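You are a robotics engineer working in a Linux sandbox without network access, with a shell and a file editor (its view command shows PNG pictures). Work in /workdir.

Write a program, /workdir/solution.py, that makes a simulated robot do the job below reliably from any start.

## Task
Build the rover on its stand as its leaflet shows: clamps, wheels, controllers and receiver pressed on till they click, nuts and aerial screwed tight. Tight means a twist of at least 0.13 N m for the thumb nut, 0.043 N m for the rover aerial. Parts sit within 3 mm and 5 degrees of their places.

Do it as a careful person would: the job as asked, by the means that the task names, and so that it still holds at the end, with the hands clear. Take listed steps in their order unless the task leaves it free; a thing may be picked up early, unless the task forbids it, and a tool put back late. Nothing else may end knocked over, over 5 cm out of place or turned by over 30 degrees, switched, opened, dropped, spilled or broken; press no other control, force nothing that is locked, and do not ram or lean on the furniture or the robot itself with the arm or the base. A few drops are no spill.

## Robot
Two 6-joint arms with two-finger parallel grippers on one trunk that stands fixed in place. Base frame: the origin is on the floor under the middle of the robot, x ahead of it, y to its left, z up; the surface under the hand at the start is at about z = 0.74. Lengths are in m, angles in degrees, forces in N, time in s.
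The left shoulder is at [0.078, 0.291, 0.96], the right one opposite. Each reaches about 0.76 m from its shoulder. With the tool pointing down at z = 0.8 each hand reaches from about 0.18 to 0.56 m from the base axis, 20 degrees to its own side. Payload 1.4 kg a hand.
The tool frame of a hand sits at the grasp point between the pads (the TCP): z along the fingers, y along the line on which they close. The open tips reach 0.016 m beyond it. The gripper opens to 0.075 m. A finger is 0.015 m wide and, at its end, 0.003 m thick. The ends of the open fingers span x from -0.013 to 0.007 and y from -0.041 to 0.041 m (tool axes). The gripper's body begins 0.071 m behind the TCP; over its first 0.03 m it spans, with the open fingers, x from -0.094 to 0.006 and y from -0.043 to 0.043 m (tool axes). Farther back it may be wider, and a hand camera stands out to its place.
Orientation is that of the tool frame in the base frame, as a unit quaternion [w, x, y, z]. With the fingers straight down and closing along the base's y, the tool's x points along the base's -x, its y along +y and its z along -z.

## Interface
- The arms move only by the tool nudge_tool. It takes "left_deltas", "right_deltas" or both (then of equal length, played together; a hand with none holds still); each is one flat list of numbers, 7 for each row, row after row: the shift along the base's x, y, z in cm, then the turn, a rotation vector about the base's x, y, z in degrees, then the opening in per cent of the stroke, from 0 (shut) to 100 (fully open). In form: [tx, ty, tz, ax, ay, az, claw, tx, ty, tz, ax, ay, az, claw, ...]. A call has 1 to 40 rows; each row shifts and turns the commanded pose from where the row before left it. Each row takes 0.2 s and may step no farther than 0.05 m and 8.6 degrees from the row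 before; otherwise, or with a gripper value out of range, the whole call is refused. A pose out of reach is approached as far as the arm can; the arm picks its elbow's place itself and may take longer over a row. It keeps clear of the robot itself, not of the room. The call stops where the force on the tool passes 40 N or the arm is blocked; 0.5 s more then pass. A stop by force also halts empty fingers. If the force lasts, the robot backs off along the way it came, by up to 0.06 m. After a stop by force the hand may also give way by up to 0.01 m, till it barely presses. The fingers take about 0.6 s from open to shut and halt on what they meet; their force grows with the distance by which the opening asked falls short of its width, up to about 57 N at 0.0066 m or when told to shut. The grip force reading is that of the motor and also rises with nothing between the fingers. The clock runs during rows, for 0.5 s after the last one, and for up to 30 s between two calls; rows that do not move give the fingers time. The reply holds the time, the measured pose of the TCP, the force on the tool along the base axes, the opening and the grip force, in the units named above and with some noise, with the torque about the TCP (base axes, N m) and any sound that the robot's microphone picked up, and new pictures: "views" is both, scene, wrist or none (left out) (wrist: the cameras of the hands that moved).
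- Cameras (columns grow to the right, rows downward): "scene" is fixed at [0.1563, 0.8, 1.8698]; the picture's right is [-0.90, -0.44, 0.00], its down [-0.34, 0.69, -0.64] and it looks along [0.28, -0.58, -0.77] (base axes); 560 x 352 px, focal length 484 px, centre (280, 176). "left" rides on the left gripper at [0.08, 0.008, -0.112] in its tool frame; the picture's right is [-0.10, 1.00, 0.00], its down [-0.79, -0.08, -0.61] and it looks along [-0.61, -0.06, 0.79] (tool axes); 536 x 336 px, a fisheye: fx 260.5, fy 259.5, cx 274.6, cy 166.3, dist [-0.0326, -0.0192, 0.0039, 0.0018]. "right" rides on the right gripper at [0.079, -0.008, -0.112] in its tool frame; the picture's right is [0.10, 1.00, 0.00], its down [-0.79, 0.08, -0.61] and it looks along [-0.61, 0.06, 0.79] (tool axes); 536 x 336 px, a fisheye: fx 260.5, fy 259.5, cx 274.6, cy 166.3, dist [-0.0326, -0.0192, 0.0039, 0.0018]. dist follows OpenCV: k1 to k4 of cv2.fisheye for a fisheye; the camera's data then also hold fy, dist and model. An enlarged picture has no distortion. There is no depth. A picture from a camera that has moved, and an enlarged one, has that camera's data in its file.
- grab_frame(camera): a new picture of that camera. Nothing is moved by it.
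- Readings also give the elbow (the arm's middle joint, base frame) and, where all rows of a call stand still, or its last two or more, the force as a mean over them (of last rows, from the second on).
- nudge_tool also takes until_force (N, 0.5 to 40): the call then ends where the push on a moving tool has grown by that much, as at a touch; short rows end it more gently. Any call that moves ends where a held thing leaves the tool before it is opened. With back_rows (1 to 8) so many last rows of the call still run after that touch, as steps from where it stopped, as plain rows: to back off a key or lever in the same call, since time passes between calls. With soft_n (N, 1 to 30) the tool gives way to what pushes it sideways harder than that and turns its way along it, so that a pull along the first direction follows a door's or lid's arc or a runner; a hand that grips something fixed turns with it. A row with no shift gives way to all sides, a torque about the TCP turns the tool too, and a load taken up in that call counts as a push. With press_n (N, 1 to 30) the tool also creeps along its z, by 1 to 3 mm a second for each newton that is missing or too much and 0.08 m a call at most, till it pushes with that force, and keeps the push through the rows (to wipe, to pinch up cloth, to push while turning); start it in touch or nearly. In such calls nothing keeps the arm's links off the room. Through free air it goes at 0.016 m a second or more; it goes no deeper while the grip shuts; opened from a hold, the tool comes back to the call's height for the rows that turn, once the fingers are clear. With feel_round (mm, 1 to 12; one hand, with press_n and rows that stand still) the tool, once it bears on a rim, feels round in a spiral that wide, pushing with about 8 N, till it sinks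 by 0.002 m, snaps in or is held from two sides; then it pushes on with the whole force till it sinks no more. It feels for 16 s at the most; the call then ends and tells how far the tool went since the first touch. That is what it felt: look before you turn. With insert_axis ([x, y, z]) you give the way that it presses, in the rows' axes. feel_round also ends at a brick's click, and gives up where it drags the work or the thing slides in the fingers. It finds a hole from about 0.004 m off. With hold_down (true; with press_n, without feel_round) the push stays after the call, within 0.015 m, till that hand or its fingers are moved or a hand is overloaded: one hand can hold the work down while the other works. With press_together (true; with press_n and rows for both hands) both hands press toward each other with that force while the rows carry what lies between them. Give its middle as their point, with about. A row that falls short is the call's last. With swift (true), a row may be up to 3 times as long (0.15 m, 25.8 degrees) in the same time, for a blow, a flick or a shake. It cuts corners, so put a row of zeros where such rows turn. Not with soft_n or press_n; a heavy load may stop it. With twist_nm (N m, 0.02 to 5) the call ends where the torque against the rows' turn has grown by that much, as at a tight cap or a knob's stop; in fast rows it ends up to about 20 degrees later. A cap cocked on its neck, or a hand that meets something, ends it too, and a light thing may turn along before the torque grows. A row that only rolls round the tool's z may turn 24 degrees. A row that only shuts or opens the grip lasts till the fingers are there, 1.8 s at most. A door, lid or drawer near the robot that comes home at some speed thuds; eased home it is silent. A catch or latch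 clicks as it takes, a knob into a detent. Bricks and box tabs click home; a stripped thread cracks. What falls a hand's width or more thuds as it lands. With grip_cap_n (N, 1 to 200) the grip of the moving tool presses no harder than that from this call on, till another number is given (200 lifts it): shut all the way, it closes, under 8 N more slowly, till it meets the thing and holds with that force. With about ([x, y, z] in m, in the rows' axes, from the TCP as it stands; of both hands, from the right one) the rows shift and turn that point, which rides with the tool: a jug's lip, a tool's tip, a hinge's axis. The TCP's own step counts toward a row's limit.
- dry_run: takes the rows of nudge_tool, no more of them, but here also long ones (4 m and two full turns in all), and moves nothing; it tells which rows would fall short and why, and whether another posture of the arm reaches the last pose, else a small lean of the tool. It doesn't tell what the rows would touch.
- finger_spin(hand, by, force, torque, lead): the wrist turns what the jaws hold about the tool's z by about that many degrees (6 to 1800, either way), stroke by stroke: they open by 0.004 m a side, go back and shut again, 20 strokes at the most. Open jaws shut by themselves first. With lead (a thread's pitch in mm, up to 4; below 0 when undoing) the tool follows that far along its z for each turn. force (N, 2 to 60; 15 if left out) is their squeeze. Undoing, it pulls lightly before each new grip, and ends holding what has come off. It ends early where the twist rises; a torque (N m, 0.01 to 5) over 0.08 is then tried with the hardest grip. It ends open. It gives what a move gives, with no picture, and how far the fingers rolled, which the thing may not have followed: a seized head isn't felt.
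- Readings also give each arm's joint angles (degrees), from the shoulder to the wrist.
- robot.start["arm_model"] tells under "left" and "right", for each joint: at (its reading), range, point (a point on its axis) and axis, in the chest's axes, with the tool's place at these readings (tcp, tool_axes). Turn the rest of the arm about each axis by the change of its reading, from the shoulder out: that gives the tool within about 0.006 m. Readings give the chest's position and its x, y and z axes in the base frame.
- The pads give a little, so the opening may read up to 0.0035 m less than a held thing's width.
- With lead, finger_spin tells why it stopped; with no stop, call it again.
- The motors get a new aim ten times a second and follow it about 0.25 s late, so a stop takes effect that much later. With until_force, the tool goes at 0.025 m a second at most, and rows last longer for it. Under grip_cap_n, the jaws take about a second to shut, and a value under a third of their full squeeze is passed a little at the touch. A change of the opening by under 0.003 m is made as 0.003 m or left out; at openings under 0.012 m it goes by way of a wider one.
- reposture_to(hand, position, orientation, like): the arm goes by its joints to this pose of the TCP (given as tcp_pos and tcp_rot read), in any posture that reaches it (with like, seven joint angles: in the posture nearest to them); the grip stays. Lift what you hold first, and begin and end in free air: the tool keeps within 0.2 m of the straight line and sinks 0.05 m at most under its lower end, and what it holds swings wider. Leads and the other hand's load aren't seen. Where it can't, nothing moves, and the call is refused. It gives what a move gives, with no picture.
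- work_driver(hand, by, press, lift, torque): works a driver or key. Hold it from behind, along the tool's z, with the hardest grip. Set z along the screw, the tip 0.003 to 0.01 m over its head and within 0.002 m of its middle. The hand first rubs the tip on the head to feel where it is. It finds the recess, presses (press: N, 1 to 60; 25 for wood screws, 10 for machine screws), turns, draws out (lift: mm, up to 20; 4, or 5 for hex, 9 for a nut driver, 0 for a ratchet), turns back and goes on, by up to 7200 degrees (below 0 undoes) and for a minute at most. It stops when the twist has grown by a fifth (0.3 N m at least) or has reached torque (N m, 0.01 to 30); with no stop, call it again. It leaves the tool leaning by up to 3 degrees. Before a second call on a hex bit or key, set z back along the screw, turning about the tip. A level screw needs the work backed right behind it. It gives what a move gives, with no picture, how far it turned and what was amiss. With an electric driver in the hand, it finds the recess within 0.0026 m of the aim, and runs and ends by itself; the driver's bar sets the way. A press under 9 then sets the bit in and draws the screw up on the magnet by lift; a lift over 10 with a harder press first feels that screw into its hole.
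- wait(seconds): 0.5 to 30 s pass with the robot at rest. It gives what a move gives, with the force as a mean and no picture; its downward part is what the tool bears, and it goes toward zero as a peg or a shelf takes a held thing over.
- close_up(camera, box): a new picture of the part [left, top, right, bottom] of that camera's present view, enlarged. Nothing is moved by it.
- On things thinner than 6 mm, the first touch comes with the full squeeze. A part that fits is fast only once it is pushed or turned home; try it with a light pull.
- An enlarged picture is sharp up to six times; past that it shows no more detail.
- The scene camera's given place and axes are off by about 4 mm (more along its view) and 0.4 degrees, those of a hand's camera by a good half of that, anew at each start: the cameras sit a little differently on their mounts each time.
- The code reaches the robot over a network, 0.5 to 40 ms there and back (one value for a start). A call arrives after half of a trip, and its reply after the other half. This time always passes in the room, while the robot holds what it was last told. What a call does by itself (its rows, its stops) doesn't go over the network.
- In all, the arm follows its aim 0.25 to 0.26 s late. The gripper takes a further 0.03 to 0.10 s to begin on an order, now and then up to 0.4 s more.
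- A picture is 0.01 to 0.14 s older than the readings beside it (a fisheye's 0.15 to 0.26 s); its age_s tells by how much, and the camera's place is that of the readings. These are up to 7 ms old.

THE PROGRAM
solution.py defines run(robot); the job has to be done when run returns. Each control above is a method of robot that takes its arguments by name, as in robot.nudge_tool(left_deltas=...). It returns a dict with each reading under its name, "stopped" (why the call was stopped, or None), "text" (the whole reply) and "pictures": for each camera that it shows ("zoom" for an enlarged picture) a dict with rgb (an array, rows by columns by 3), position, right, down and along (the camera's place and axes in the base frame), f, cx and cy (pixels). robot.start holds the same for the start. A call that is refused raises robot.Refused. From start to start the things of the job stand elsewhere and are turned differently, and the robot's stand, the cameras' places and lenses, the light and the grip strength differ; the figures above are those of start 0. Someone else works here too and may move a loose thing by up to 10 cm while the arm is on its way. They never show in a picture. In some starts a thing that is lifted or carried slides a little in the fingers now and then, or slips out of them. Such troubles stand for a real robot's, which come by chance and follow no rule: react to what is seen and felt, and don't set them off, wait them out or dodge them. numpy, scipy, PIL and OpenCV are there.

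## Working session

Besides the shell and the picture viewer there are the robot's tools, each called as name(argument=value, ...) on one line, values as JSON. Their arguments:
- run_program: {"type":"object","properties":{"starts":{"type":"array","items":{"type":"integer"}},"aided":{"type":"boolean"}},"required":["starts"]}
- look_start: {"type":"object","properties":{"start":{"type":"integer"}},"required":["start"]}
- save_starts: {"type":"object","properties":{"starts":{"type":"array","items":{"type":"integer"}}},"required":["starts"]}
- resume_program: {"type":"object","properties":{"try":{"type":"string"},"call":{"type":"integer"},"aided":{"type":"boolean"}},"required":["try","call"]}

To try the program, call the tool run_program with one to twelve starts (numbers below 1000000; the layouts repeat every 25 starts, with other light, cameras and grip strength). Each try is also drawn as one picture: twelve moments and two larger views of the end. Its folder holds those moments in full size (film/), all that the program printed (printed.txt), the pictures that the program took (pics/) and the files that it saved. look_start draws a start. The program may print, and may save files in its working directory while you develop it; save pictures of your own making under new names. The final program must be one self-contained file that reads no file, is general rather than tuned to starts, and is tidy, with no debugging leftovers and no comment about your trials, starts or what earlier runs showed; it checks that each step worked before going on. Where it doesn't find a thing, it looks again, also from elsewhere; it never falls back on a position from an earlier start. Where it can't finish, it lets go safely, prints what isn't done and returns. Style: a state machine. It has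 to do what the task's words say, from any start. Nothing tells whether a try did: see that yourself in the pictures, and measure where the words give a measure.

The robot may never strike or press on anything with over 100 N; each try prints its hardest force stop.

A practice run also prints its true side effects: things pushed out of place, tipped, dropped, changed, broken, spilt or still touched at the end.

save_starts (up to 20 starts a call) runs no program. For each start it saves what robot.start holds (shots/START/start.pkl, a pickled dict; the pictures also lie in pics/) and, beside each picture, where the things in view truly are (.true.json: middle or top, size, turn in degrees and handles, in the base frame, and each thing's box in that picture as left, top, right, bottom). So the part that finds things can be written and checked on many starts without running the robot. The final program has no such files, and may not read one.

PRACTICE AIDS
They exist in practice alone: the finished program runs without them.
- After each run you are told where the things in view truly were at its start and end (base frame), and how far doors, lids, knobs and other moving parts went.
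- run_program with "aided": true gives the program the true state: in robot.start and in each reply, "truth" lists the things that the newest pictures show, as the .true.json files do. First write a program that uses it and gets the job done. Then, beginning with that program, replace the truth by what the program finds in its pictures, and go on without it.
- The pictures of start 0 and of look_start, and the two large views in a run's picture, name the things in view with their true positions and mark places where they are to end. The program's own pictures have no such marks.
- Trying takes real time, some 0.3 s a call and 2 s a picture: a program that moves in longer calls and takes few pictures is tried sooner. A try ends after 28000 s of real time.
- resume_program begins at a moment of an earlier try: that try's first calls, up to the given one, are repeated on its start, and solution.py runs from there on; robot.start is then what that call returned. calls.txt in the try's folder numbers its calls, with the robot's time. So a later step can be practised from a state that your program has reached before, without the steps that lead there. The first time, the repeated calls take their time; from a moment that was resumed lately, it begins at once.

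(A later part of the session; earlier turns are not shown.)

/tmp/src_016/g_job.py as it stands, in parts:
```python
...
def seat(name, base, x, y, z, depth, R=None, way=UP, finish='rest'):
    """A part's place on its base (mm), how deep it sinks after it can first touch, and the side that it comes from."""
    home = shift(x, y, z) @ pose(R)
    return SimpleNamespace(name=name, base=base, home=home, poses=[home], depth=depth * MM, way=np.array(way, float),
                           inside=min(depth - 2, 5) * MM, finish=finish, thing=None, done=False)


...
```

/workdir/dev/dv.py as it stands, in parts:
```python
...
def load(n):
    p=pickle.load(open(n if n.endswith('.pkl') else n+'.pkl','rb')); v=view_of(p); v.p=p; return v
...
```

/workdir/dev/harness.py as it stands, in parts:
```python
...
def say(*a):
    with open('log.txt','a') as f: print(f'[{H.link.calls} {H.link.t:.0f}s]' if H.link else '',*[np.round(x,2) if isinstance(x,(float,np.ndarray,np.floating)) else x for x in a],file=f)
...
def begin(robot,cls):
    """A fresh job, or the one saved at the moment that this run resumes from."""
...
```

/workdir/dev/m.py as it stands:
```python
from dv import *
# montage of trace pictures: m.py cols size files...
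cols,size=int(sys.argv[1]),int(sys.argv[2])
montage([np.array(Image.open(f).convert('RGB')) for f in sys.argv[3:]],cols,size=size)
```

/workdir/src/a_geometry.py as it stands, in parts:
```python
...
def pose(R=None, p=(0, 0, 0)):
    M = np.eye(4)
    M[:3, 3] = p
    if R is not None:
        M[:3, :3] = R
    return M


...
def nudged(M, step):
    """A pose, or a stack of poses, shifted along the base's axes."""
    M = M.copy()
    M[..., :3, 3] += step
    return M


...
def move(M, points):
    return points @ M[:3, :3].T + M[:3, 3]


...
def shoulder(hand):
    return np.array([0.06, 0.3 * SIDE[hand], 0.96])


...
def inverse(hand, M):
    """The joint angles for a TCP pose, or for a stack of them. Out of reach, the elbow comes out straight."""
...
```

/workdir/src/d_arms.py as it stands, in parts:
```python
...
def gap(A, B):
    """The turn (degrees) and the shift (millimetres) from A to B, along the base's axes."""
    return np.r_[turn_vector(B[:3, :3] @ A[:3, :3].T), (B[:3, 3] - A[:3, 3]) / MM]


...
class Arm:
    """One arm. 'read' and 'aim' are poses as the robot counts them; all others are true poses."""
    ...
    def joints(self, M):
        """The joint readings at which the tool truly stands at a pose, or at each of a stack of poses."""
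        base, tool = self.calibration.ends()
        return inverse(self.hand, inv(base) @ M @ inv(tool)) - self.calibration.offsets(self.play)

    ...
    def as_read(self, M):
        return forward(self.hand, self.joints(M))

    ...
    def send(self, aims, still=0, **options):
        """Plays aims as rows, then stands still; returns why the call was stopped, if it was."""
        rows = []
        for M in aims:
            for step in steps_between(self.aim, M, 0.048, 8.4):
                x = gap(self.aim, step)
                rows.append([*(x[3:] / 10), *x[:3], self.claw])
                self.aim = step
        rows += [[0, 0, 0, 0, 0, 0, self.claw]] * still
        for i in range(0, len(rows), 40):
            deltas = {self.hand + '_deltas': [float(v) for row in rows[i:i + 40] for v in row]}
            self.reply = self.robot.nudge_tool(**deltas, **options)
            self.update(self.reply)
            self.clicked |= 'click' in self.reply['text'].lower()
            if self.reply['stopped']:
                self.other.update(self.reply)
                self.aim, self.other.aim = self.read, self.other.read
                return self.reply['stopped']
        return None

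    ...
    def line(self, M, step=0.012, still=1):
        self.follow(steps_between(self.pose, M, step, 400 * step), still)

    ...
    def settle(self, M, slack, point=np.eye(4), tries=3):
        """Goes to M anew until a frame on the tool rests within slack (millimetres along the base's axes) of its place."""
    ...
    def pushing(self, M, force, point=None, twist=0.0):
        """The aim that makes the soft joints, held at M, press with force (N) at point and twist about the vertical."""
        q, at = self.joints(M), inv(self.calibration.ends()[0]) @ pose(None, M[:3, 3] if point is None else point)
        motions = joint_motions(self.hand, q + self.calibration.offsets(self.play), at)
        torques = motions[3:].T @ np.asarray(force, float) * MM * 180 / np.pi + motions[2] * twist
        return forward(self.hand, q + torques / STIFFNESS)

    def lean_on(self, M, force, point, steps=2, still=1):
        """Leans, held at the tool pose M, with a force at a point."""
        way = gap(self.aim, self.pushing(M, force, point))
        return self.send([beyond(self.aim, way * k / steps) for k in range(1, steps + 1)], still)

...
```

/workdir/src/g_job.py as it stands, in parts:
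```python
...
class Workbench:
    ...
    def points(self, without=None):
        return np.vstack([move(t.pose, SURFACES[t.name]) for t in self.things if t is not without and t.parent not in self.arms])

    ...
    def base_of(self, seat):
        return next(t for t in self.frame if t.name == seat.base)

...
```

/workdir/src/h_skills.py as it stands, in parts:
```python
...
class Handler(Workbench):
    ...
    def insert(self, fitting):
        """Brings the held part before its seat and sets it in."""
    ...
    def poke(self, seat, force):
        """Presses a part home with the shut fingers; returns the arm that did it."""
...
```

```bash
cd /workdir; grep -v -E "TEXT [^h]|KEY|see (chassis|motor|fingers)" runs/017_start2/log.txt | cut -c1-190 | awk '/STATE plan 11/{p=1} p' | head -120;  grep found runs/017_start2/log.txt | grep -v see
```

```text
[49 95s] STATE plan 11 deck
[49 95s]    ROUTE right 52.0  4.54 [ 726.67 -530.93  740.11]
[49 95s] STATE inspect 11 deck
[51 99s]   see deck found 0.74 surprise 9.7 moved [-0.76 -0.19 -0.03  1.7  -1.    3.74]
[51 99s] STATE plan 11 deck
[51 99s] STATE drag 11 deck
[53 106s]   see deck found 0.84 surprise 11.0 moved [-0.28 -0.22  0.48  0.42  0.46  4.57]
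[55 113s]    dragged [   0.35    0.42    0.21 -122.04    3.14   -6.56] [   0.      0.      0.   -120.42   -0.46   -0.83]
[56 115s] STATE search 11 deck
[58 120s]   see round found 0.0 surprise 0.0 moved [0. 0. 0. 0. 0. 0.]
[58 120s]    found deck [ 630.06 -538.57  739.73] 0.6
[58 120s] STATE plan 11 deck
[58 120s]    ROUTE right 52.0  1.1 [ 630.06 -538.57  739.73]
[58 120s] STATE inspect 11 deck
[60 123s]   see deck found 0.76 surprise 9.7 moved [-0.79 -0.21 -0.93 -5.16  5.72  3.23]
[60 123s] STATE plan 11 deck
[60 123s]    ROUTE right 52.0  0.9 [ 624.9  -532.85  743.23]
[60 123s] STATE take 11 deck
[63 127s]   see deck found 0.77 surprise 11.0 moved [-0.84 -0.26 -0.04 -0.14  0.08  3.73]
[65 130s]    grip 50.8 for 52.0 [0.2  0.11 0.04 0.06 0.31 0.27]
[68 133s]   see deck found 0.72 surprise 0.3 moved [-0.04  0.08 -0.08 -0.13 -0.04  0.42]
[68 133s] STATE fit 11 deck
[70 138s]   see deck found 0.71 surprise 0.4 moved [-0.03  0.03  0.02 -0.31 -0.26 -0.28]
[70 138s]    aim 36.91 [-3.1  -0.86  0.  ] room 49.15 20.95
[72 141s]   see deck found 0.7 surprise 0.0 moved [ 0.01 -0.1   0.02 -0.07 -0.05  0.09]
[72 141s]    aim 14.25 [-3.25  0.04  0.  ] room 49.13 20.88
[76 145s]      advance 6.79 [-1.56 -0.35  0.  ]
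[77 146s]      advance 1.56 [ 0.8  -0.12  0.  ]
[78 147s]      advance 0.77 [0.96 0.05 0.  ]
[81 149s]   see deck found 0.7 surprise 0.2 moved [ 0.16  0.01 -0.01  0.25  0.17 -0.15]
[81 149s]    aim 0.73 [ 1.34 -0.18  0.  ] room 49.18 20.89
[84 153s] STATE check 11 deck
[85 153s]   see deck found 0.74 surprise 1.6 moved [ 0.06  0.02  0.16 -1.87  0.1  -0.38]
[85 153s]    MISFIT deck [-0.54 -0.08  0.35] 0.06
[85 153s] STATE choose 11 deck
[85 153s] STATE plan 16 receiver
[85 153s]    ROUTE left 21.8  1.88 [607.21  23.8  740.09]
[85 153s] STATE inspect 16 receiver
[88 164s]   see rack found 0.94 surprise 8.2 moved [-0.79 -0.65  1.97 -2.42  5.89 -1.92]
[88 164s]   see wheel found 0.0 surprise 0.0 moved [0. 0. 0. 0. 0. 0.]
[88 164s]   see wheel found 0.72 surprise 8.7 moved [  3.27   0.45  -2.06  -2.71 -16.85  -1.43]
[88 164s]   see nut found 0.74 surprise 1.2 moved [ 0.08 -0.02 -0.01 -2.88 -7.1   0.66]
[88 164s]   see clamp found 0.0 surprise 0.0 moved [0. 0. 0. 0. 0. 0.]
[88 164s]   see controller found 0.79 surprise 1.4 moved [ 0.11  0.27 -0.24  1.07  1.1   0.68]
[88 164s]   see controller found 0.75 surprise 10.2 moved [ 0.27  0.24 -4.46 19.4  -6.17  1.63]
[88 164s]   see receiver found 0.86 surprise 5.3 moved [ 0.02 -0.05 -0.33 -0.3   2.15  2.15]
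[88 164s] STATE plan 16 receiver
[88 164s]    ROUTE left 21.8  1.82 [606.91  25.94 742.15]
[88 164s] STATE take 16 receiver
[91 167s]   see receiver found 0.09 surprise 7.0 moved [ 0.12 -0.02 -1.25 -1.7   2.54 -1.95]
[91 167s] STATE search 16 receiver
[93 170s]   see round found 0.0 surprise 0.0 moved [0. 0. 0. 0. 0. 0.]
[93 170s]    found receiver [686.82  -0.82 740.13] 0.8
[93 170s] STATE plan 16 receiver
[93 170s] STATE drag 16 receiver
[96 182s]   see receiver found 0.8 surprise 7.5 moved [-0.04 -0.81  1.1  -4.65  3.33  1.35]
[96 182s] STATE plan 16 receiver
[96 182s] STATE drag 16 receiver
[99 194s]   see receiver found 0.96 surprise 5.9 moved [-0.29 -0.1  -0.66 -1.6  -0.76  2.01]
[101 200s]    dragged [  0.73   2.09   0.38 -89.13  36.51 -16.36] [  0.     0.     0.   -82.97  31.54  -0.66]
[102 201s] STATE search 16 receiver
[104 207s]   see round found 0.0 surprise 0.0 moved [0. 0. 0. 0. 0. 0.]
[113 212s]    found receiver [ 532.94 -334.24  739.98] 0.28
[113 212s] STATE plan 16 receiver
[113 212s] STATE drag 16 receiver
[115 221s]   see wheel found 0.68 surprise 2.5 moved [ 0.88  0.31 -2.71  4.55 -9.06 -1.52]
[115 221s]   see clamp found 0.88 surprise 7.7 moved [ 0.47 -0.32  0.34  0.42 -0.98 -1.96]
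[115 221s]   see receiver found 0.72 surprise 1.0 moved [-0.37  0.28  1.1  -4.68  1.37 -1.69]
[115 221s] STATE plan 16 receiver
[115 221s] STATE drag 16 receiver
[117 236s]   see receiver found 0.0 surprise 0.0 moved [0. 0. 0. 0. 0. 0.]
[117 236s] STATE search 16 receiver
[119 239s]   see round found 0.0 surprise 0.0 moved [0. 0. 0. 0. 0. 0.]
[128 244s]    found receiver [ 532.79 -333.84  739.99] 0.31
[128 244s] STATE plan 16 receiver
[128 244s] STATE drag 16 receiver
[130 252s]   see receiver found 0.67 surprise 6.8 moved [ 0.34  4.5   1.14 -5.12  1.7  -2.92]
[130 252s] STATE plan 16 receiver
[130 252s] STATE drag 16 receiver
[132 270s]   see receiver found 0.0 surprise 0.0 moved [0. 0. 0. 0. 0. 0.]
[132 270s] STATE search 16 receiver
[134 273s]   see round found 0.0 surprise 0.0 moved [0. 0. 0. 0. 0. 0.]
[143 278s]    found receiver [ 535.22 -333.88  739.99] 0.35
[143 278s] STATE plan 16 receiver
[143 278s] STATE drag 16 receiver
[145 287s]   see receiver found 0.78 surprise 4.8 moved [ 1.41  2.46  0.24 13.3   0.98  0.55]
[145 287s] STATE plan 16 receiver
[145 287s]    ROUTE right 21.8 staged 1.59 [ 548.52 -332.9   740.54]
[145 287s] STATE take 16 receiver
[148 290s]   see receiver found 0.47 surprise 15.3 moved [-1.77  1.25  0.57  3.91  5.58  4.82]
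[151 295s]    grip 18.3 for 21.8 [-0.   -0.08 -0.08 -0.33  0.05 -0.12]
[151 295s] TROUBLE the fingers missed the receiver
[151 295s] STATE recover 16 receiver
[153 298s] STATE plan 16 receiver
[153 298s]    ROUTE right 21.8  0.72 [ 552.44 -327.32  745.37]
[153 298s] STATE inspect 16 receiver
[155 301s]   see receiver found 0.81 surprise 6.7 moved [ 1.43 -3.16  3.13 -3.81 -0.07 -4.66]
[155 301s] STATE plan 16 receiver
[155 301s]    ROUTE right 21.8 staged 1.46 [ 548.63 -327.4   740.71]
[155 301s] STATE take 16 receiver
[158 305s]   see receiver found 0.45 surprise 15.0 moved [-1.72  2.68 -0.45  1.53  5.96  4.92]
[158 305s] STATE search 16 receiver
[160 308s]   see round found 0.0 surprise 0.0 moved [0. 0. 0. 0. 0. 0.]
[160 308s]    found receiver [ 538.29 -329.04  739.93] 0.35
[160 308s] STATE plan 16 receiver
[160 308s] STATE drag 16 receiver
[162 313s]   see receiver found 0.73 surprise 10.7 moved [-3.84  4.5  -0.97 -2.54  0.02 -3.21]
[162 313s] STATE plan 16 receiver
[162 313s] STATE drag 16 receiver
[164 324s]   see receiver found 0.31 surprise 7.9 moved [ 1.51 -0.54 -0.55 -4.49 -2.64 -2.55]
[164 324s] STATE search 16 receiver
[166 329s]   see round found 0.0 surprise 0.0 moved [0. 0. 0. 0. 0. 0.]
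[166 329s]    found receiver [ 528.5  -328.97  739.98] 0.33
[166 329s] STATE plan 16 receiver
[166 329s]    ROUTE right 33.8 staged 3.37 [ 528.5  -328.97  739.98]
[166 329s] STATE inspect 16 receiver
[168 334s]   see receiver found 0.86 surprise 0.5 moved [ 0.12  0.6   0.6  -4.61  1.15 -0.29]
[168 334s] STATE plan 16 receiver
[168 334s]    ROUTE right 33.8  4.35 [ 523.9  -327.82  739.69]
[168 334s] STATE take 16 receiver
[10 6s]    found chassis [589.63 -81.45 772.23] 0.62
[10 6s]    found rack [ 517.4  -358.3   739.94] 0.74
[10 6s]    found rack [505.29 207.69 739.82] 0.6
[10 6s]    found deck [ 726.67 -530.93  740.11] 0.68
[10 6s]    found battery [464.44 -25.34 740.07] 0.65
[10 6s]    found holder [589.19 348.65 740.01] 0.57
[10 6s]    found clamp [320.14 201.33 747.82] 0.79
[10 6s]    found motor [ 615.47 -222.65  749.87] 0.75
[10 6s]    found motor [468.5   84.3  749.85] 0.7
[10 6s]    found receiver [607.21  23.8  740.09] 0.69
[10 6s]    found motor [521.26  90.23 749.83] 0.66
[10 6s]    found nut [450.   416.64 739.93] 0.66
[10 6s]    found nut [ 410.4  -406.48  739.98] 0.65
[10 6s]    found clamp [ 533.5  -233.23  747.79] 0.6
[10 6s]    found motor [ 452.28 -257.2   749.89] 0.6
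[10 6s]    found controller [661.54  92.27 740.02] 0.43
[10 6s]    found controller [ 698.13 -284.6   739.97] 0.36
[58 120s]    found deck [ 630.06 -538.57  739.73] 0.6
[93 170s]    found receiver [686.82  -0.82 740.13] 0.8
[113 212s]    found receiver [ 532.94 -334.24  739.98] 0.28
[128 244s]    found receiver [ 532.79 -333.84  739.99] 0.31
[143 278s]    found receiver [ 535.22 -333.88  739.99] 0.35
[160 308s]    found receiver [ 538.29 -329.04  739.93] 0.35
[166 329s]    found receiver [ 528.5  -328.97  739.98] 0.33
[182 353s]    found receiver [ 537.13 -331.23  740.02] 0.31
[200 389s]    found receiver [ 532.46 -330.75  739.96] 0.3
[217 421s]    found receiver [ 216.91 -106.89  740.  ] 0.8
[234 447s]    found receiver [680.8   13.97 740.  ] 0.44
```

```bash
cd /workdir; ls runs/017_start2/tr | grep jpg | sed -n '22,200p' | tr '\n' ' '; python dev/m.py 4 400 runs/017_start2/tr/{0091_receiver,0093_round,0096_receiver,0099_receiver,0104_round,0115_receiver,0145_receiver,0168_receiver}.jpg; grep -v -E "TEXT [^h]|KEY|see (chassis|motor|fingers)" runs/017_start2/log.txt | cut -c1-190 | tail -42
```

```text
0060_deck.jpg 0063_deck.jpg 0068_deck.jpg 0070_chassis.jpg 0070_deck.jpg 0072_chassis.jpg 0072_deck.jpg 0081_chassis.jpg 0081_deck.jpg 0085_chassis.jpg 0085_deck.jpg 0088_clamp.jpg 0088_controller.jpg 0088_motor.jpg 0088_nut.jpg 0088_rack.jpg 0088_receiver.jpg 0088_wheel.jpg 0091_receiver.jpg 0093_round.jpg 0096_receiver.jpg 0099_receiver.jpg 0104_round.jpg 0115_clamp.jpg 0115_motor.jpg 0115_receiver.jpg 0115_wheel.jpg 0117_receiver.jpg 0119_round.jpg 0130_receiver.jpg 0132_receiver.jpg 0134_round.jpg 0145_receiver.jpg 0148_receiver.jpg 0155_receiver.jpg 0158_receiver.jpg 0160_round.jpg 0162_receiver.jpg 0164_receiver.jpg 0166_round.jpg 0168_receiver.jpg 0171_receiver.jpg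 0173_round.jpg 0184_receiver.jpg 0189_receiver.jpg 0191_round.jpg 0202_receiver.jpg 0204_receiver.jpg 0206_round.jpg 0217_round.jpg 0220_receiver.jpg 0223_round.jpg 0234_round.jpg 0237_receiver.jpg [168 334s] STATE take 16 receiver
[171 342s]   see receiver found 0.33 surprise 7.6 moved [ 2.46  2.46  3.27  0.69 -1.57  2.67]
[171 342s] STATE search 16 receiver
[173 348s]   see round found 0.0 surprise 0.0 moved [0. 0. 0. 0. 0. 0.]
[182 353s]    found receiver [ 537.13 -331.23  740.02] 0.31
[182 353s] STATE plan 16 receiver
[182 353s] STATE drag 16 receiver
[184 361s]   see receiver found 0.87 surprise 3.0 moved [  0.37   1.43   0.31 -12.22   2.27  -0.75]
[184 361s] STATE plan 16 receiver
[184 361s] STATE drag 16 receiver
[185 370s]    ! nudge_tool stopped: stopped in row 17 (right hand): the force on the tool passed its limit at 40 N (the readings are from after the stop); the commanded pose is now the measu
[185 370s] TROUBLE the right arm stopped in row 17 (right hand): the force on the tool passed its limit at 40 N (the readings are from after the stop); the commanded pose is now the measured
[185 370s] STATE recover 16 receiver
[187 373s] STATE plan 16 receiver
[187 373s] STATE drag 16 receiver
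[189 380s]   see receiver found 0.43 surprise 19.6 moved [ 1.8   1.49 -0.75  6.    2.66  7.25]
[189 380s] STATE search 16 receiver
[191 384s]   see round found 0.0 surprise 0.0 moved [0. 0. 0. 0. 0. 0.]
[200 389s]    found receiver [ 532.46 -330.75  739.96] 0.3
[200 389s] STATE plan 16 receiver
[200 389s] STATE drag 16 receiver
[202 398s]   see receiver found 0.72 surprise 2.8 moved [-0.77  2.2   1.22  9.37  1.3  -0.18]
[202 398s] STATE plan 16 receiver
[202 398s] STATE drag 16 receiver
[204 405s]   see receiver found 0.37 surprise 8.8 moved [ 0.   -2.    0.52 -4.69  3.23 -0.15]
[204 405s] STATE search 16 receiver
[206 409s]   see round found 0.0 surprise 0.0 moved [0. 0. 0. 0. 0. 0.]
[217 421s]   see round found 0.0 surprise 0.0 moved [0. 0. 0. 0. 0. 0.]
[217 421s]    found receiver [ 216.91 -106.89  740.  ] 0.8
[217 421s] STATE plan 16 receiver
[217 421s]    ROUTE left 33.8  1.28 [ 216.91 -106.89  740.  ]
[217 421s] STATE inspect 16 receiver
[220 430s]   see receiver found 0.1 surprise 1.2 moved [-0.02 -0.15 -0.86 -2.78 -7.43  0.27]
[220 430s] STATE search 16 receiver
[223 437s]   see round found 0.0 surprise 0.0 moved [0. 0. 0. 0. 0. 0.]
[234 447s]   see round found 0.0 surprise 0.0 moved [0. 0. 0. 0. 0. 0.]
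[234 447s]    found receiver [680.8   13.97 740.  ] 0.44
[234 447s] STATE plan 16 receiver
[234 447s] STATE drag 16 receiver
[237 456s]   see receiver found 0.48 surprise 23.2 moved [  0.42   0.35  -6.59  -9.72 -18.54  -2.73]
[237 456s] STATE plan 16 receiver
[237 456s] STATE finish 16 receiver
```

View /tmp/a.png

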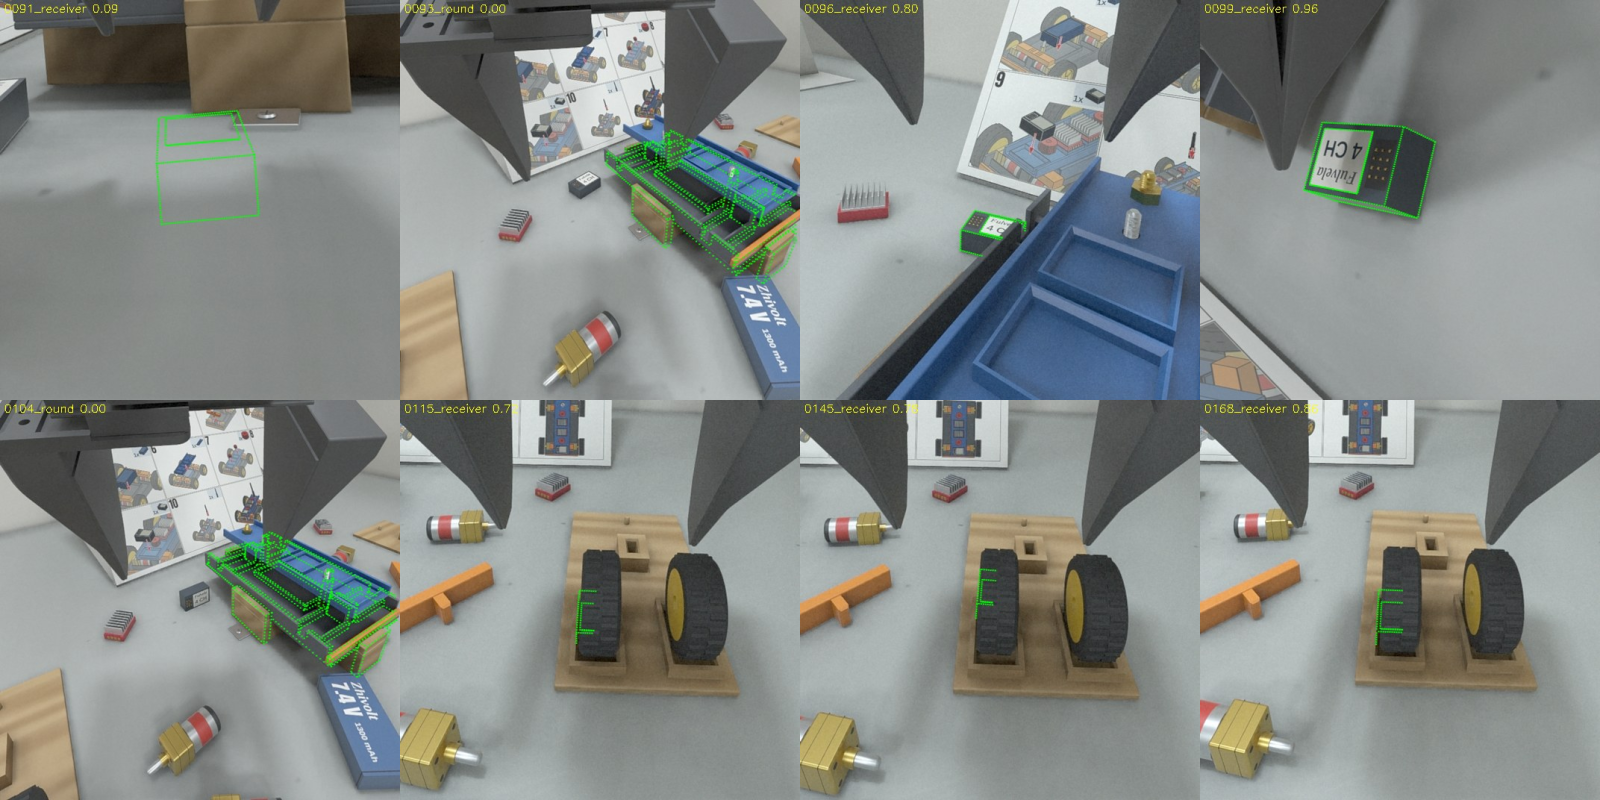

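View /workdir/runs/017_start2/film.png

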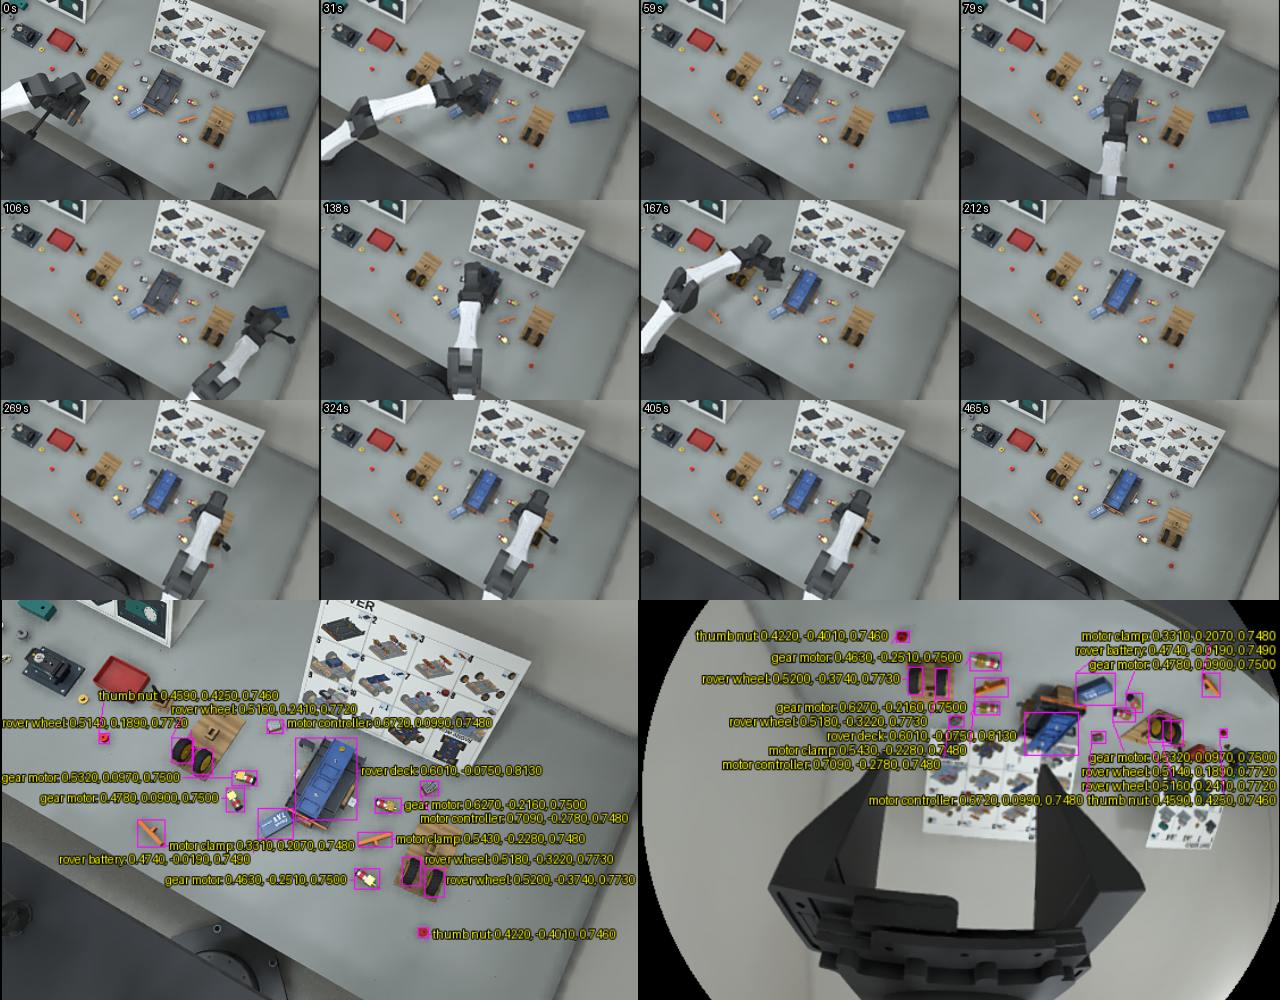

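```bash
cd /workdir; cat dev/s_016.py | head -70; grep -h -B6 -A3 -i "block" runs/016_start*/log.txt | cut -c1-230 | head -70
```

```text
import sys; sys.path.insert(0,'/workdir/dev')
from harness import *
from h_skills import *
def run(robot):
    w=begin(robot,Handler); rng=np.random.default_rng(start_no()); log=[]
    def both(paths,tag,still=0):
        n=max(len(p) for p in paths); d={}
        for a,p in zip(w.arms,paths):
            rows=[]
            for M in list(p)+[p[-1]]*(n-len(p)+still):
                x=gap(a.aim,M); rows+=[*(x[3:]/10),*x[:3],60.]; a.aim=M
            d[a.hand+'_deltas']=[float(v) for v in rows]
        r=w.robot.nudge_tool(**d)
        for a,p in zip(w.arms,paths):
            a.update(r); log.append(dict(hand=a.hand,tag=tag,path=np.array(p),read=a.read,q=a.q,force=a.force,torque=a.torque,stopped=r['stopped'],t=r['t']))
            if r['stopped']: a.aim=a.read
    for k,(x,y,lean,yaw,roll) in enumerate([(0.42,0.25,5,0,0),(0.52,0.22,25,-20,0),(0.62,0.2,40,-10,0),(0.68,0.25,50,0,0),(0.5,0.3,15,0,80),(0.56,0.2,40,30,0),(0.6,0.25,75,-20,90)]):
        goal=[pose(tool_axes(s*yaw,lean)@rz(s*roll),(x,s*y,0.9)) for s in (1,-1)]
        if min(a.room(g) for a,g in zip(w.arms,goal))<3: say('skip',k); continue
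        both([steps_between(a.aim,g,0.045,8) for a,g in zip(w.arms,goal)],'go',1)
        for i in range(22):
            paths=[]
            for a,g in zip(w.arms,goal):
                if i<6:
                    top=nudged(g,np.r_[rng.normal(size=2)*0.5,4]*MM); paths.append([nudged(a.aim,UP*0.004),nudged(top,UP*0.003),top,nudged(top,-UP*0.004),nudged(top,-UP*0.008)])
                elif i<16:
                    e=beyond(g,np.r_[rng.normal(size=3)*0.7,rng.normal(size=3)*7]); paths.append(steps_between(a.aim,e,1,99)+[]) if 0 else paths.append([beyond(a.aim,gap(a.aim,e)*f) for f in (1/3,2/3,1)])
                else:
                    paths.append([beyond(a.aim,np.r_[np.zeros(3),rng.normal(size=3)*1.5])])
            both(paths,'peck' if i<6 else 'move' if i<16 else 'tiny')
            if i in (5,10): both([[a.aim] for a in w.arms],'rest',1)
        keep('ident',log)grep: runs/016_start*/log.txt: No such file or directory
```

```bash
cd /workdir; grep -l -i "block" runs/*/log.txt runs/*/printed.txt 2>/dev/null; grep -h -B5 -A2 -i "blocked" runs/*/log.txt runs/*/printed.txt 2>/dev/null| cut -c1-260 | head -60
```

```text
runs/015_start9/log.txt
runs/007_start4/printed.txt
[151 238s]   see wheel found 0.84 surprise 0.5 moved [ 0.09  0.26 -0.02 -0.56 -0.01  0.49]
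[151 238s]   see chassis found 0.4 surprise 17.4 moved [-0.07 -0.21  0.31 -0.94 -1.42  1.16]
[151 238s]    INSERTED plain 4.9 [-0.21  2.62] [ 0.8  -0.18  0.28  0.21 -2.62  4.9 ]
[152 240s]      press 4 [0.94 0.17 0.09 0.29 4.04 0.09] [0.99 3.21 0.81]
[153 242s]      press 9 [ 0.59  0.14  0.12 -0.04  1.37  0.99] [-6.29 15.53 -0.69]
[154 244s]    ! nudge_tool sound: None stopped: stopped in row 5 (left hand): the arm was blocked; the commanded pose is now the measured one
[154 244s]      press 14 [ 4.06  0.82 -0.05 -3.8  11.76 -1.08] [ 0.82 12.52  0.5 ]
[155 245s] CLICK False
--
[198 306s]    INSERTED plain 4.51 [0.01 1.94] [ 0.32 -0.9   0.32  0.01 -1.94  4.51]
[199 308s]      press 4 [-0.37  0.25  0.32 -0.58 -3.67  0.33] [-6.59 -6.49 -0.7 ]
[200 309s]      press 9 [-0.02  0.23  0.35 -0.54 -1.36  0.3 ] [ 1.1  -9.3  -0.13]
[201 311s]      press 14 [ 0.31  0.22  0.38 -0.84  0.79  0.46] [  3.63 -12.71   0.44]
[202 312s]      press 19 [ 0.64  0.21  0.53 -1.33  3.3   0.63] [  0.03 -18.45   0.05]
[203 314s]    ! nudge_tool sound: None stopped: stopped in row 5 (right hand): the arm was blocked; the commanded pose is now the measured one
[203 314s]      press 24 [-3.2   1.03  1.33 -6.49 -4.81 -0.11] [  5.46 -22.49   0.69]
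[204 316s] CLICK False
--
start 20:24:02
stopped in row 8 (right hand): the arm was blocked; the commanded pose is now the measured one [array([ 0.1 , -0.04,  0.  ]), array([ 0.06,  0.02, -0.  ])]
chassis [ 350.  -216.   772.5]
r t 5.4 err [64.1 12.6 -6.3] [-16.14   0.91  21.58] F [1.9, 0.9, -0.1] [0.02, 0.01, -0.06] g 0.0749 0.1 None 
```

```bash
cd /workdir; ls runs/017_start3/ck | sed -n '14,30p' | tr '\n' ' '; echo "017/0167" > dev/resume.txt; sed -i "s/self.clicked |= 'click' in self.reply\['text'\].lower()/self.clicked |= any(word in str(self.reply.get('heard')) for word in ('snap', 'click'))/" src/d_arms.py
cat > solution.py <<'E'
import sys
sys.path.insert(0,'/workdir/dev')
from harness import *
from i_machine import *
def press(self, M, push, point, most=32):
    def rep(tag): say(tag,'lead',np.linalg.norm(gap(self.aim,self.read)[3:]),gap(M,self.pose),self.force,self.reply['stopped'], [l for l in self.reply['text'].split('\n') if ':' not in l[:40] or 'press' in l])
    def again():
        self.aim=self.aim
        self.line(nudged(M,-push*0.008),0.02,2); rep('up'); self.settle(nudged(M,-push*0.004),(1.5,1.5,1.5)); self.line(M,0.003,0); rep('touch')
    say('A')
    for f in (5,9,12,13,14,15,16,18,20,22,24):
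        s=self.lean_on(M,f*push,point,steps=2); rep(f'lean {f}')
        if s: break
    if not s: self.lean_on(M,0.5*push,point,steps=4)
    again(); say('D')
    out=np.r_[(point-shoulder(self.hand))[:2],0]; out/=np.linalg.norm(out)
    for f in (5,10,14,16,18,20,22,24):
        s=self.lean_on(M,f*(push+0.45*out),point,steps=2); rep(f'lean out {f}')
        if s: break
    if not s: self.lean_on(M,0.5*push,point,steps=4)
    again(); say('B')
    for f in (5,11): self.lean_on(M,f*push,point,steps=2); rep(f'lean {f}')
    self.send([],15,press_n=26,insert_axis=[float(v) for v in push]); rep('press_n')
    self.send([],3); rep('after')
    self.lean_on(M,0.5*push,point,steps=4); rep('back')
    self.send([nudged(self.aim,-push*0.05)],2); rep('higher')
    self.send([nudged(self.aim,-push*0.05)],2); rep('higher')
    raise SystemExit
Arm.press=press
def run(robot):
    job=begin(robot,Builder)
    try: job.run()
    except SystemExit: pass
E
```

```text
0083_take.pkl 0093_fit.pkl 0110_check.pkl 0111_choose.pkl 0111_inspect.pkl 0111_plan.pkl 0113_plan.pkl 0113_take.pkl 0122_stage.pkl 0129_inspect.pkl 0129_plan.pkl 0131_plan.pkl 0131_take.pkl 0142_fit.pkl 0154_check.pkl 0155_fasten.pkl 0166_check.pkl 
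```

resume_program(try="017_start3", call=167)

```text
start 3: the program ran to its end; ended at 338 s after 34 calls; force stops 0; side effects: none; picture: runs/018_start3/film.png
truly, at the start (base frame, m): gear motor middle [0.349, 0.1, 0.75], turned 85.0 degrees; gear motor middle [0.387, -0.129, 0.75], turned 82.0 degrees; gear motor middle [0.531, 0.198, 0.75], turned 92.0 degrees; gear motor middle [0.47, -0.152, 0.75], turned 60.0 degrees; rover battery middle [0.444, -0.048, 0.749], turned -179.0 degrees; rover deck middle [0.492, -0.45, 0.747], turned -154.0 degrees; rover wheel middle [0.617, 0.195, 0.772], turned 136.0 degrees; rover wheel middle [0.483, -0.232, 0.772], turned 104.0 degrees; rover wheel middle [0.597, 0.243, 0.772], turned 136.0 degrees; rover wheel middle [0.48, -0.284, 0.772], turned 104.0 degrees; motor clamp middle [0.442, 0.224, 0.748], turned -145.0 degrees; thumb nut middle [0.412, 0.044, 0.746], turned 41.0 degrees; motor clamp middle [0.579, -0.237, 0.753], turned 98.0 degrees; thumb nut middle [0.671, -0.315, 0.746], turned 86.0 degrees; motor controller middle [0.644, -0.144, 0.748], turned 145.0 degrees; motor controller middle [0.48, 0.115, 0.748], turned -38.0 degrees
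truly, at the end (base frame, m): gear motor middle [0.349, 0.1, 0.75], turned 85.0 degrees; gear motor middle [0.387, -0.129, 0.75], turned 82.0 degrees; gear motor middle [0.612, 0.06, 0.783], turned 7.0 degrees; gear motor middle [0.612, -0.009, 0.783], turned 173.0 degrees; rover battery middle [0.444, -0.048, 0.749], turned -179.0 degrees; rover deck middle [0.492, -0.45, 0.747], turned -154.0 degrees; rover wheel middle [0.617, 0.195, 0.772], turned 136.0 degrees; rover wheel middle [0.483, -0.232, 0.772], turned 103.0 degrees; rover wheel middle [0.597, 0.243, 0.772], turned 136.0 degrees; rover wheel middle [0.481, -0.284, 0.772], turned 103.0 degrees; motor clamp middle [0.442, 0.224, 0.748], turned -145.0 degrees; thumb nut middle [0.412, 0.044, 0.746], turned 41.0 degrees; motor clamp middle [0.612, 0.025, 0.792], turned 91.0 degrees; thumb nut middle [0.671, -0.315, 0.746], turned 86.0 degrees; motor controller middle [0.644, -0.144, 0.748], turned 145.0 degrees; motor controller middle [0.48, 0.115, 0.748], turned -38.0 degrees
```

```bash
cd /workdir; grep -v -E "KEY|TEXT [^h]" runs/018*/log.txt | cut -c1-330
```

```text
[167 297s] resumed /workdir/runs/017_start3/ck/0167_fasten.pkl
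[167 297s] STATE fasten 4 clamp
left_tcp_pos: [0.6109, 0.0212, 0.8577]
left_tcp_rot: [0.329, 0.357, 0.867, -0.113]
left_wri
[169 298s]   see chassis found 0.81 surprise 0.5 moved [-0.05 -0.02 -0.08  0.08 -0.36 -0.11]
[172 302s] A
[173 303s] lean 5 lead 45.36 [-0.2  -0.27 -0.01 -0.42 -0.53  1.71] [ 9.2 -3.6  3.7] None ["left joints allow a turn about the tool's z of: [100.0, -130.0]"]
[174 304s] lean 9 lead 77.76 [ 0.11  0.15 -0.16 -1.12 -0.06  0.11] [ 6.5 -2.8  8.2] None ["left joints allow a turn about the tool's z of: [100.0, -130.0]"]
[175 306s] lean 12 lead 100.96 [ 0.16  0.65  0.01 -2.16  0.21 -1.67] [ 1.4 -1.  11.7] None ["left joints allow a turn about the tool's z of: [100.0, -130.0]"]
[176 307s] lean 13 lead 108.02 [ 0.33  0.97 -0.05 -2.82  0.5  -2.62] [-1.7  0.9 12.3] None ["left joints allow a turn about the tool's z of: [100.0, -130.0]"]
[177 308s] lean 14 lead 115.82 [ 0.32  0.74  0.13 -2.74  0.9  -3.15] [ 2.2 -0.8 14.9] None ["left joints allow a turn about the tool's z of: [100.0, -140.0]"]
[178 310s]    ! nudge_tool stopped: stopped in row 3 (left hand): the arm was blocked (hand on something outside); the commanded pose is now the measured one
[178 310s] lean 15 lead 0.0 [-1.09 -1.34 -0.26  4.39 -4.18  5.38] [-0.4  0.8  0.3] stopped in row 3 (left hand): the arm was blocked (hand on something outside); the commanded pose is now the measured one ["left joints allow a turn about the tool's z of: [100.0, -130.0]"]
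[179 311s] up lead 11.41 [ 0.95  1.58  0.29 -5.43  2.9   3.74] [-2.11  0.82 -0.98] None ["left joints allow a turn about the tool's z of: [100.0, -130.0]"]
[183 314s] touch lead 6.97 [ 0.89  1.32  0.29 -2.12  1.88  2.79] [-12.9   5.2   1.3] None ["left joints allow a turn about the tool's z of: [100.0, -130.0]"]
[183 314s] D
[184 315s] lean out 5 lead 27.95 [ 0.86  0.95  0.35 -2.59  1.1   1.15] [ 4.3 -0.9  6.9] None ["left joints allow a turn about the tool's z of: [100.0, -130.0]"]
[185 316s] lean out 10 lead 53.72 [ 1.03  1.16  0.5  -2.76  1.44 -0.58] [-1.6  0.9 12.1] None ["left joints allow a turn about the tool's z of: [100.0, -130.0]"]
[186 317s] lean out 14 lead 74.23 [ 0.92  1.2   0.39 -3.16  1.2  -1.95] [-1.6  2.  17.1] None ["left joints allow a turn about the tool's z of: [100.0, -140.0]"]
[187 318s] lean out 16 lead 84.63 [ 0.87  1.06  0.31 -3.43  1.22 -2.43] [-4.1  2.5 17.4] None ["left joints allow a turn about the tool's z of: [100.0, -140.0]"]
[188 320s] lean out 18 lead 95.01 [ 1.08  1.41  0.51 -3.21  1.53 -3.01] [-6.1  2.7 19.9] None ["left joints allow a turn about the tool's z of: [100.0, -140.0]"]
[189 321s] lean out 20 lead 105.34 [ 0.92  1.2   0.34 -3.5   1.3  -3.52] [-5.5  3.1 21. ] None ["left joints allow a turn about the tool's z of: [100.0, -140.0]"]
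[190 322s] lean out 22 lead 115.59 [ 1.11  1.67  0.38 -3.58  1.31 -4.07] [-8.2  4.3 22.7] None ["left joints allow a turn about the tool's z of: [100.0, -140.0]"]
[191 323s] lean out 24 lead 125.49 [ 0.96  1.58  0.28 -3.94  1.07 -4.98] [-8.3  3.9 24.2] None ["left joints allow a turn about the tool's z of: [100.0, -140.0]"]
[193 326s] up lead 11.42 [ 0.94  1.42  0.13 -1.43  0.11  3.55] [ 0.95 -0.39 -0.36] None ["left joints allow a turn about the tool's z of: [100.0, -130.0]"]
[194 326s] touch lead 5.52 [ 0.63  1.05  0.33 -1.48  0.08  3.32] [11.1 -4.2  2.3] None ["left joints allow a turn about the tool's z of: [100.0, -130.0]"]
[194 326s] B
[195 328s] lean 5 lead 43.04 [ 0.64  1.05  0.34 -2.51  0.61  0.64] [-2.5  1.3  7.5] None ["left joints allow a turn about the tool's z of: [100.0, -130.0]"]
[196 329s] lean 11 lead 91.17 [ 0.85  1.47  0.27 -4.08  0.7  -1.92] [ 0.7 -0.2 13.6] None ["left joints allow a turn about the tool's z of: [100.0, -130.0]"]
[197 332s]    TEXT heard: snap
[197 332s] press_n lead 88.51 [-0.    2.18 -0.1  -4.72 -2.07 -5.76] [-8.15  4.7  21.53] None ["left joints allow a turn about the tool's z of: [100.0, -130.0]"]
[198 333s] after lead 88.51 [-0.    2.18 -0.1  -4.72 -2.07 -5.76] [-7.4   5.02 24.73] None ["left joints allow a turn about the tool's z of: [100.0, -130.0]"]
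[199 335s] back lead 7.5 [-1.36 -0.63  0.11  2.79 -3.89 -1.44] [-9.7  5.3 10.8] None ["left joints allow a turn about the tool's z of: [100.0, -130.0]"]
[200 336s] higher lead 44.35 [ 0.72  1.9   0.09 -4.66  3.88  2.35] [-5.27  2.18 -0.73] None ["left joints allow a turn about the tool's z of: [100.0, -130.0]"]
[201 338s] higher lead 57.05 [ 1.67  3.19  0.24 -8.93  5.68 40.27] [ 1.83 -0.49 -2.01] None ["left joints allow a turn about the tool's z of: [100.0, -130.0]"]
```

```bash
cd /workdir; cat > /tmp/blk.py <<'E'
import sys; sys.path.insert(0,'/workdir/dev')
from harness import *
from i_machine import *
builtins.say=lambda *a:None
def info(f,forces):
    w=pickle.load(open(f,'rb')); seat=w.seat; thing=seat.thing; base=w.base_of(seat).pose
    way, home = base[:3, :3] @ seat.way, base @ seat.home
    point = home[:3, 3] + way * (move(pose(home[:3, :3]), SURFACES[thing.name]) @ way).max()
    arm,M=poke(w.arms,point,-way,w.points(thing)); out=np.r_[(point-shoulder(arm.hand))[:2],0]; out/=np.linalg.norm(out)
    print(f,arm.hand,np.round(arm.joints(M)))
    for F,o,ex in forces:
        A=nudged(arm.pushing(M,F*(-way+o*out),point),-UP*ex); g=gap(arm.as_read(M),A)
        print(F,o,ex,'dq',np.round(inverse(arm.hand,A)-arm.joints(M),1),'ang',np.round(np.linalg.norm(g[:3]),1),'pos',np.round(np.linalg.norm(g[3:])),np.round(g[3:]))
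info('runs/017_start3/ck/0167_fasten.pkl',[(14,0,0),(15,0,0),(22,.45,0),(24,.45,0),(11,0,0.055),(25,0,0)])
info('runs/017_start5/ck/0148_fasten.pkl',[(27,0,0),(32,0,0)])
E
python /tmp/blk.py
```

```text
runs/017_start3/ck/0167_fasten.pkl left [ 25.  61.  55.  24.  80. -16.]
14 0 0 dq [ 0.1  6.   3.6  9.5  1.6 -0. ] ang 19.1 pos 120.0 [-67.  36. -93.]
15 0 0 dq [ 0.1  6.4  3.9 10.1  1.8 -0. ] ang 20.5 pos 128.0 [-72.  39. -99.]
22 0.45 0 dq [ 0.   8.2  3.7  2.   3.5 -1. ] ang 14.2 pos 121.0 [ -45.   33. -107.]
24 0.45 0 dq [ 0.   9.   4.   2.2  3.8 -1. ] ang 15.5 pos 132.0 [ -50.   36. -116.]
11 0 0.055 dq [ 0.1 11.4  2.5  1.   1.3 -0. ] ang 15.0 pos 143.0 [ -51.   27. -130.]
25 0 0 dq [ 0.2 10.6  6.5 16.9  2.9 -0.1] ang 34.1 pos 207.0 [-129.   69. -147.]
runs/017_start5/ck/0148_fasten.pkl right [ 17.  49.  72.  52.  85. -26.]
27 0 0 dq [ 0.1  8.4  4.5 -0.9 -1.4 -0. ] ang 12.1 pos 90.0 [-49. -10. -75.]
32 0 0 dq [ 0.1  9.9  5.4 -1.  -1.6 -0. ] ang 14.3 pos 107.0 [-60. -13. -88.]
```

```bash
cd /workdir; ls runs/017_start10/tr | grep jpg | sed -n '20,60p' | tr '\n' ' '; python dev/m.py 4 400 runs/017_start10/tr/{0076_clamp,0080_clamp,0082_chassis,0093_clamp,0095_chassis,0105_clamp,0107_clamp,0112_round}.jpg;  grep -v -E "TEXT [^h]|KEY" runs/017_start10/log.txt | cut -c1-150 | awk '/STATE check 4 clamp/{p=1} p' | head -14
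```

```text
0057_clamp.jpg 0060_clamp.jpg 0066_clamp.jpg 0068_chassis.jpg 0068_clamp.jpg 0070_chassis.jpg 0070_clamp.jpg 0076_chassis.jpg 0076_clamp.jpg 0080_chassis.jpg 0080_clamp.jpg 0083_chassis.jpg 0093_chassis.jpg 0093_clamp.jpg 0095_chassis.jpg 0105_chassis.jpg 0105_clamp.jpg 0107_clamp.jpg 0112_round.jpg 0114_clamp.jpg 0114_motor.jpg 0116_round.jpg 0130_clamp.jpg 0130_motor.jpg 0132_clamp.jpg 0137_round.jpg 0139_battery.jpg 0139_clamp.jpg 0139_motor.jpg 0142_clamp.jpg 0147_clamp.jpg 0149_clamp.jpg 0157_clamp.jpg 0157_rack.jpg 0157_receiver.jpg 0157_wheel.jpg 0160_clamp.jpg 0165_clamp.jpg 0167_chassis.jpg 0167_clamp.jpg 0169_chassis.jpg [79 134s] STATE check 4 clamp
[80 134s]   see chassis found 0.67 surprise 0.6 moved [ 0.1  -0.02  0.05  0.11  0.12 -0.01]
[80 134s]   see clamp found 0.78 surprise 7.9 moved [-4.74  0.42  1.98 -2.56 -0.3  -3.02]
[80 134s]    MISFIT clamp [-0.7   0.3  -1.15] 11.97
[80 134s] STATE fasten 4 clamp
[83 146s]   see chassis found 0.79 surprise 7.6 moved [-0.12  0.1  -0.03  1.11 -0.02 -1.15]
[89 154s]      press 4.5 [ 0.66 -2.38 -0.27  8.62  1.52 14.64] [10.8  4.3  3.4]
[92 158s] STATE check 4 clamp
[93 158s]   see chassis found 0.76 surprise 29.8 moved [ 0.03 -0.1   0.12  2.79  1.5   1.54]
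[93 158s]   see clamp found 0.31 surprise 9.2 moved [ 0.79 -1.9  -2.79  0.76 -1.43 -5.89]
[93 158s]   see clamp found 0.67 surprise 3.1 moved [ 8.28 -1.98 -9.77  1.98  0.8  -2.8 ]
[93 158s]    MISFIT clamp [ 1.99  0.77 -2.81] 8.49
[93 158s] STATE fasten 4 clamp
[95 160s]   see chassis found 0.76 surprise 23.0 moved [ 0.   -0.05  0.05  2.81  0.66  1.11]Traceback (most recent call last):
  File "/workdir/dev/m.py", line 4, in <module>
    montage([np.array(Image.open(f).convert('RGB')) for f in sys.argv[3:]],cols,size=size)
                      ~~~~~~~~~~^^^
    fp = builtins.open(filename, "rb")
FileNotFoundError: [Errno 2] No such file or directory: 'runs/017_start10/tr/0082_chassis.jpg'
```

View /tmp/a.png

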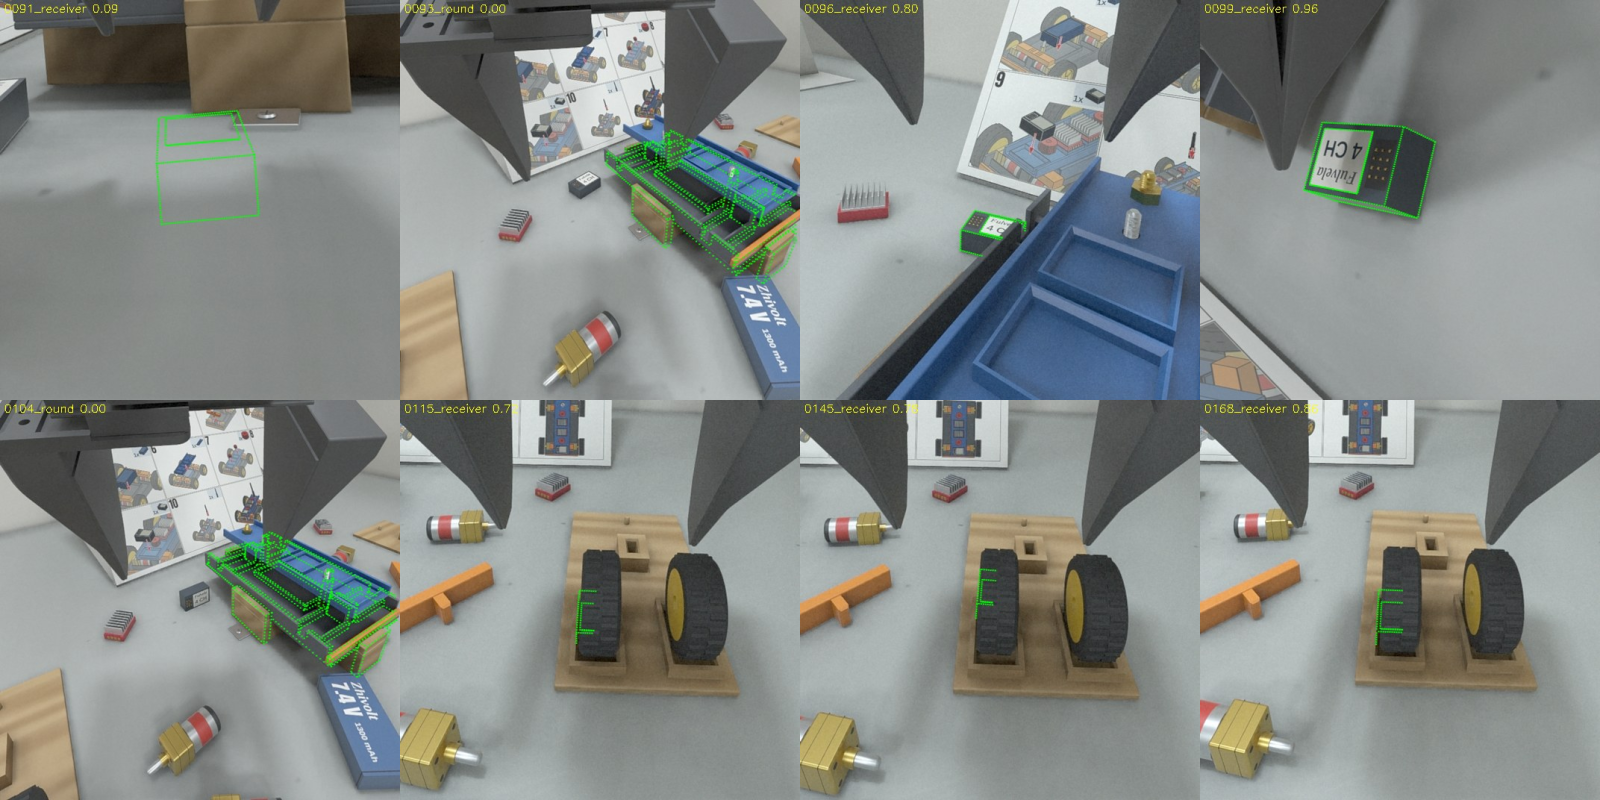

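```bash
cd /workdir; python dev/m.py 4 400 runs/017_start10/tr/{0076_clamp,0080_clamp,0083_chassis,0093_clamp,0095_chassis,0105_clamp,0107_clamp,0112_round}.jpg
```

```text
(no output)
```

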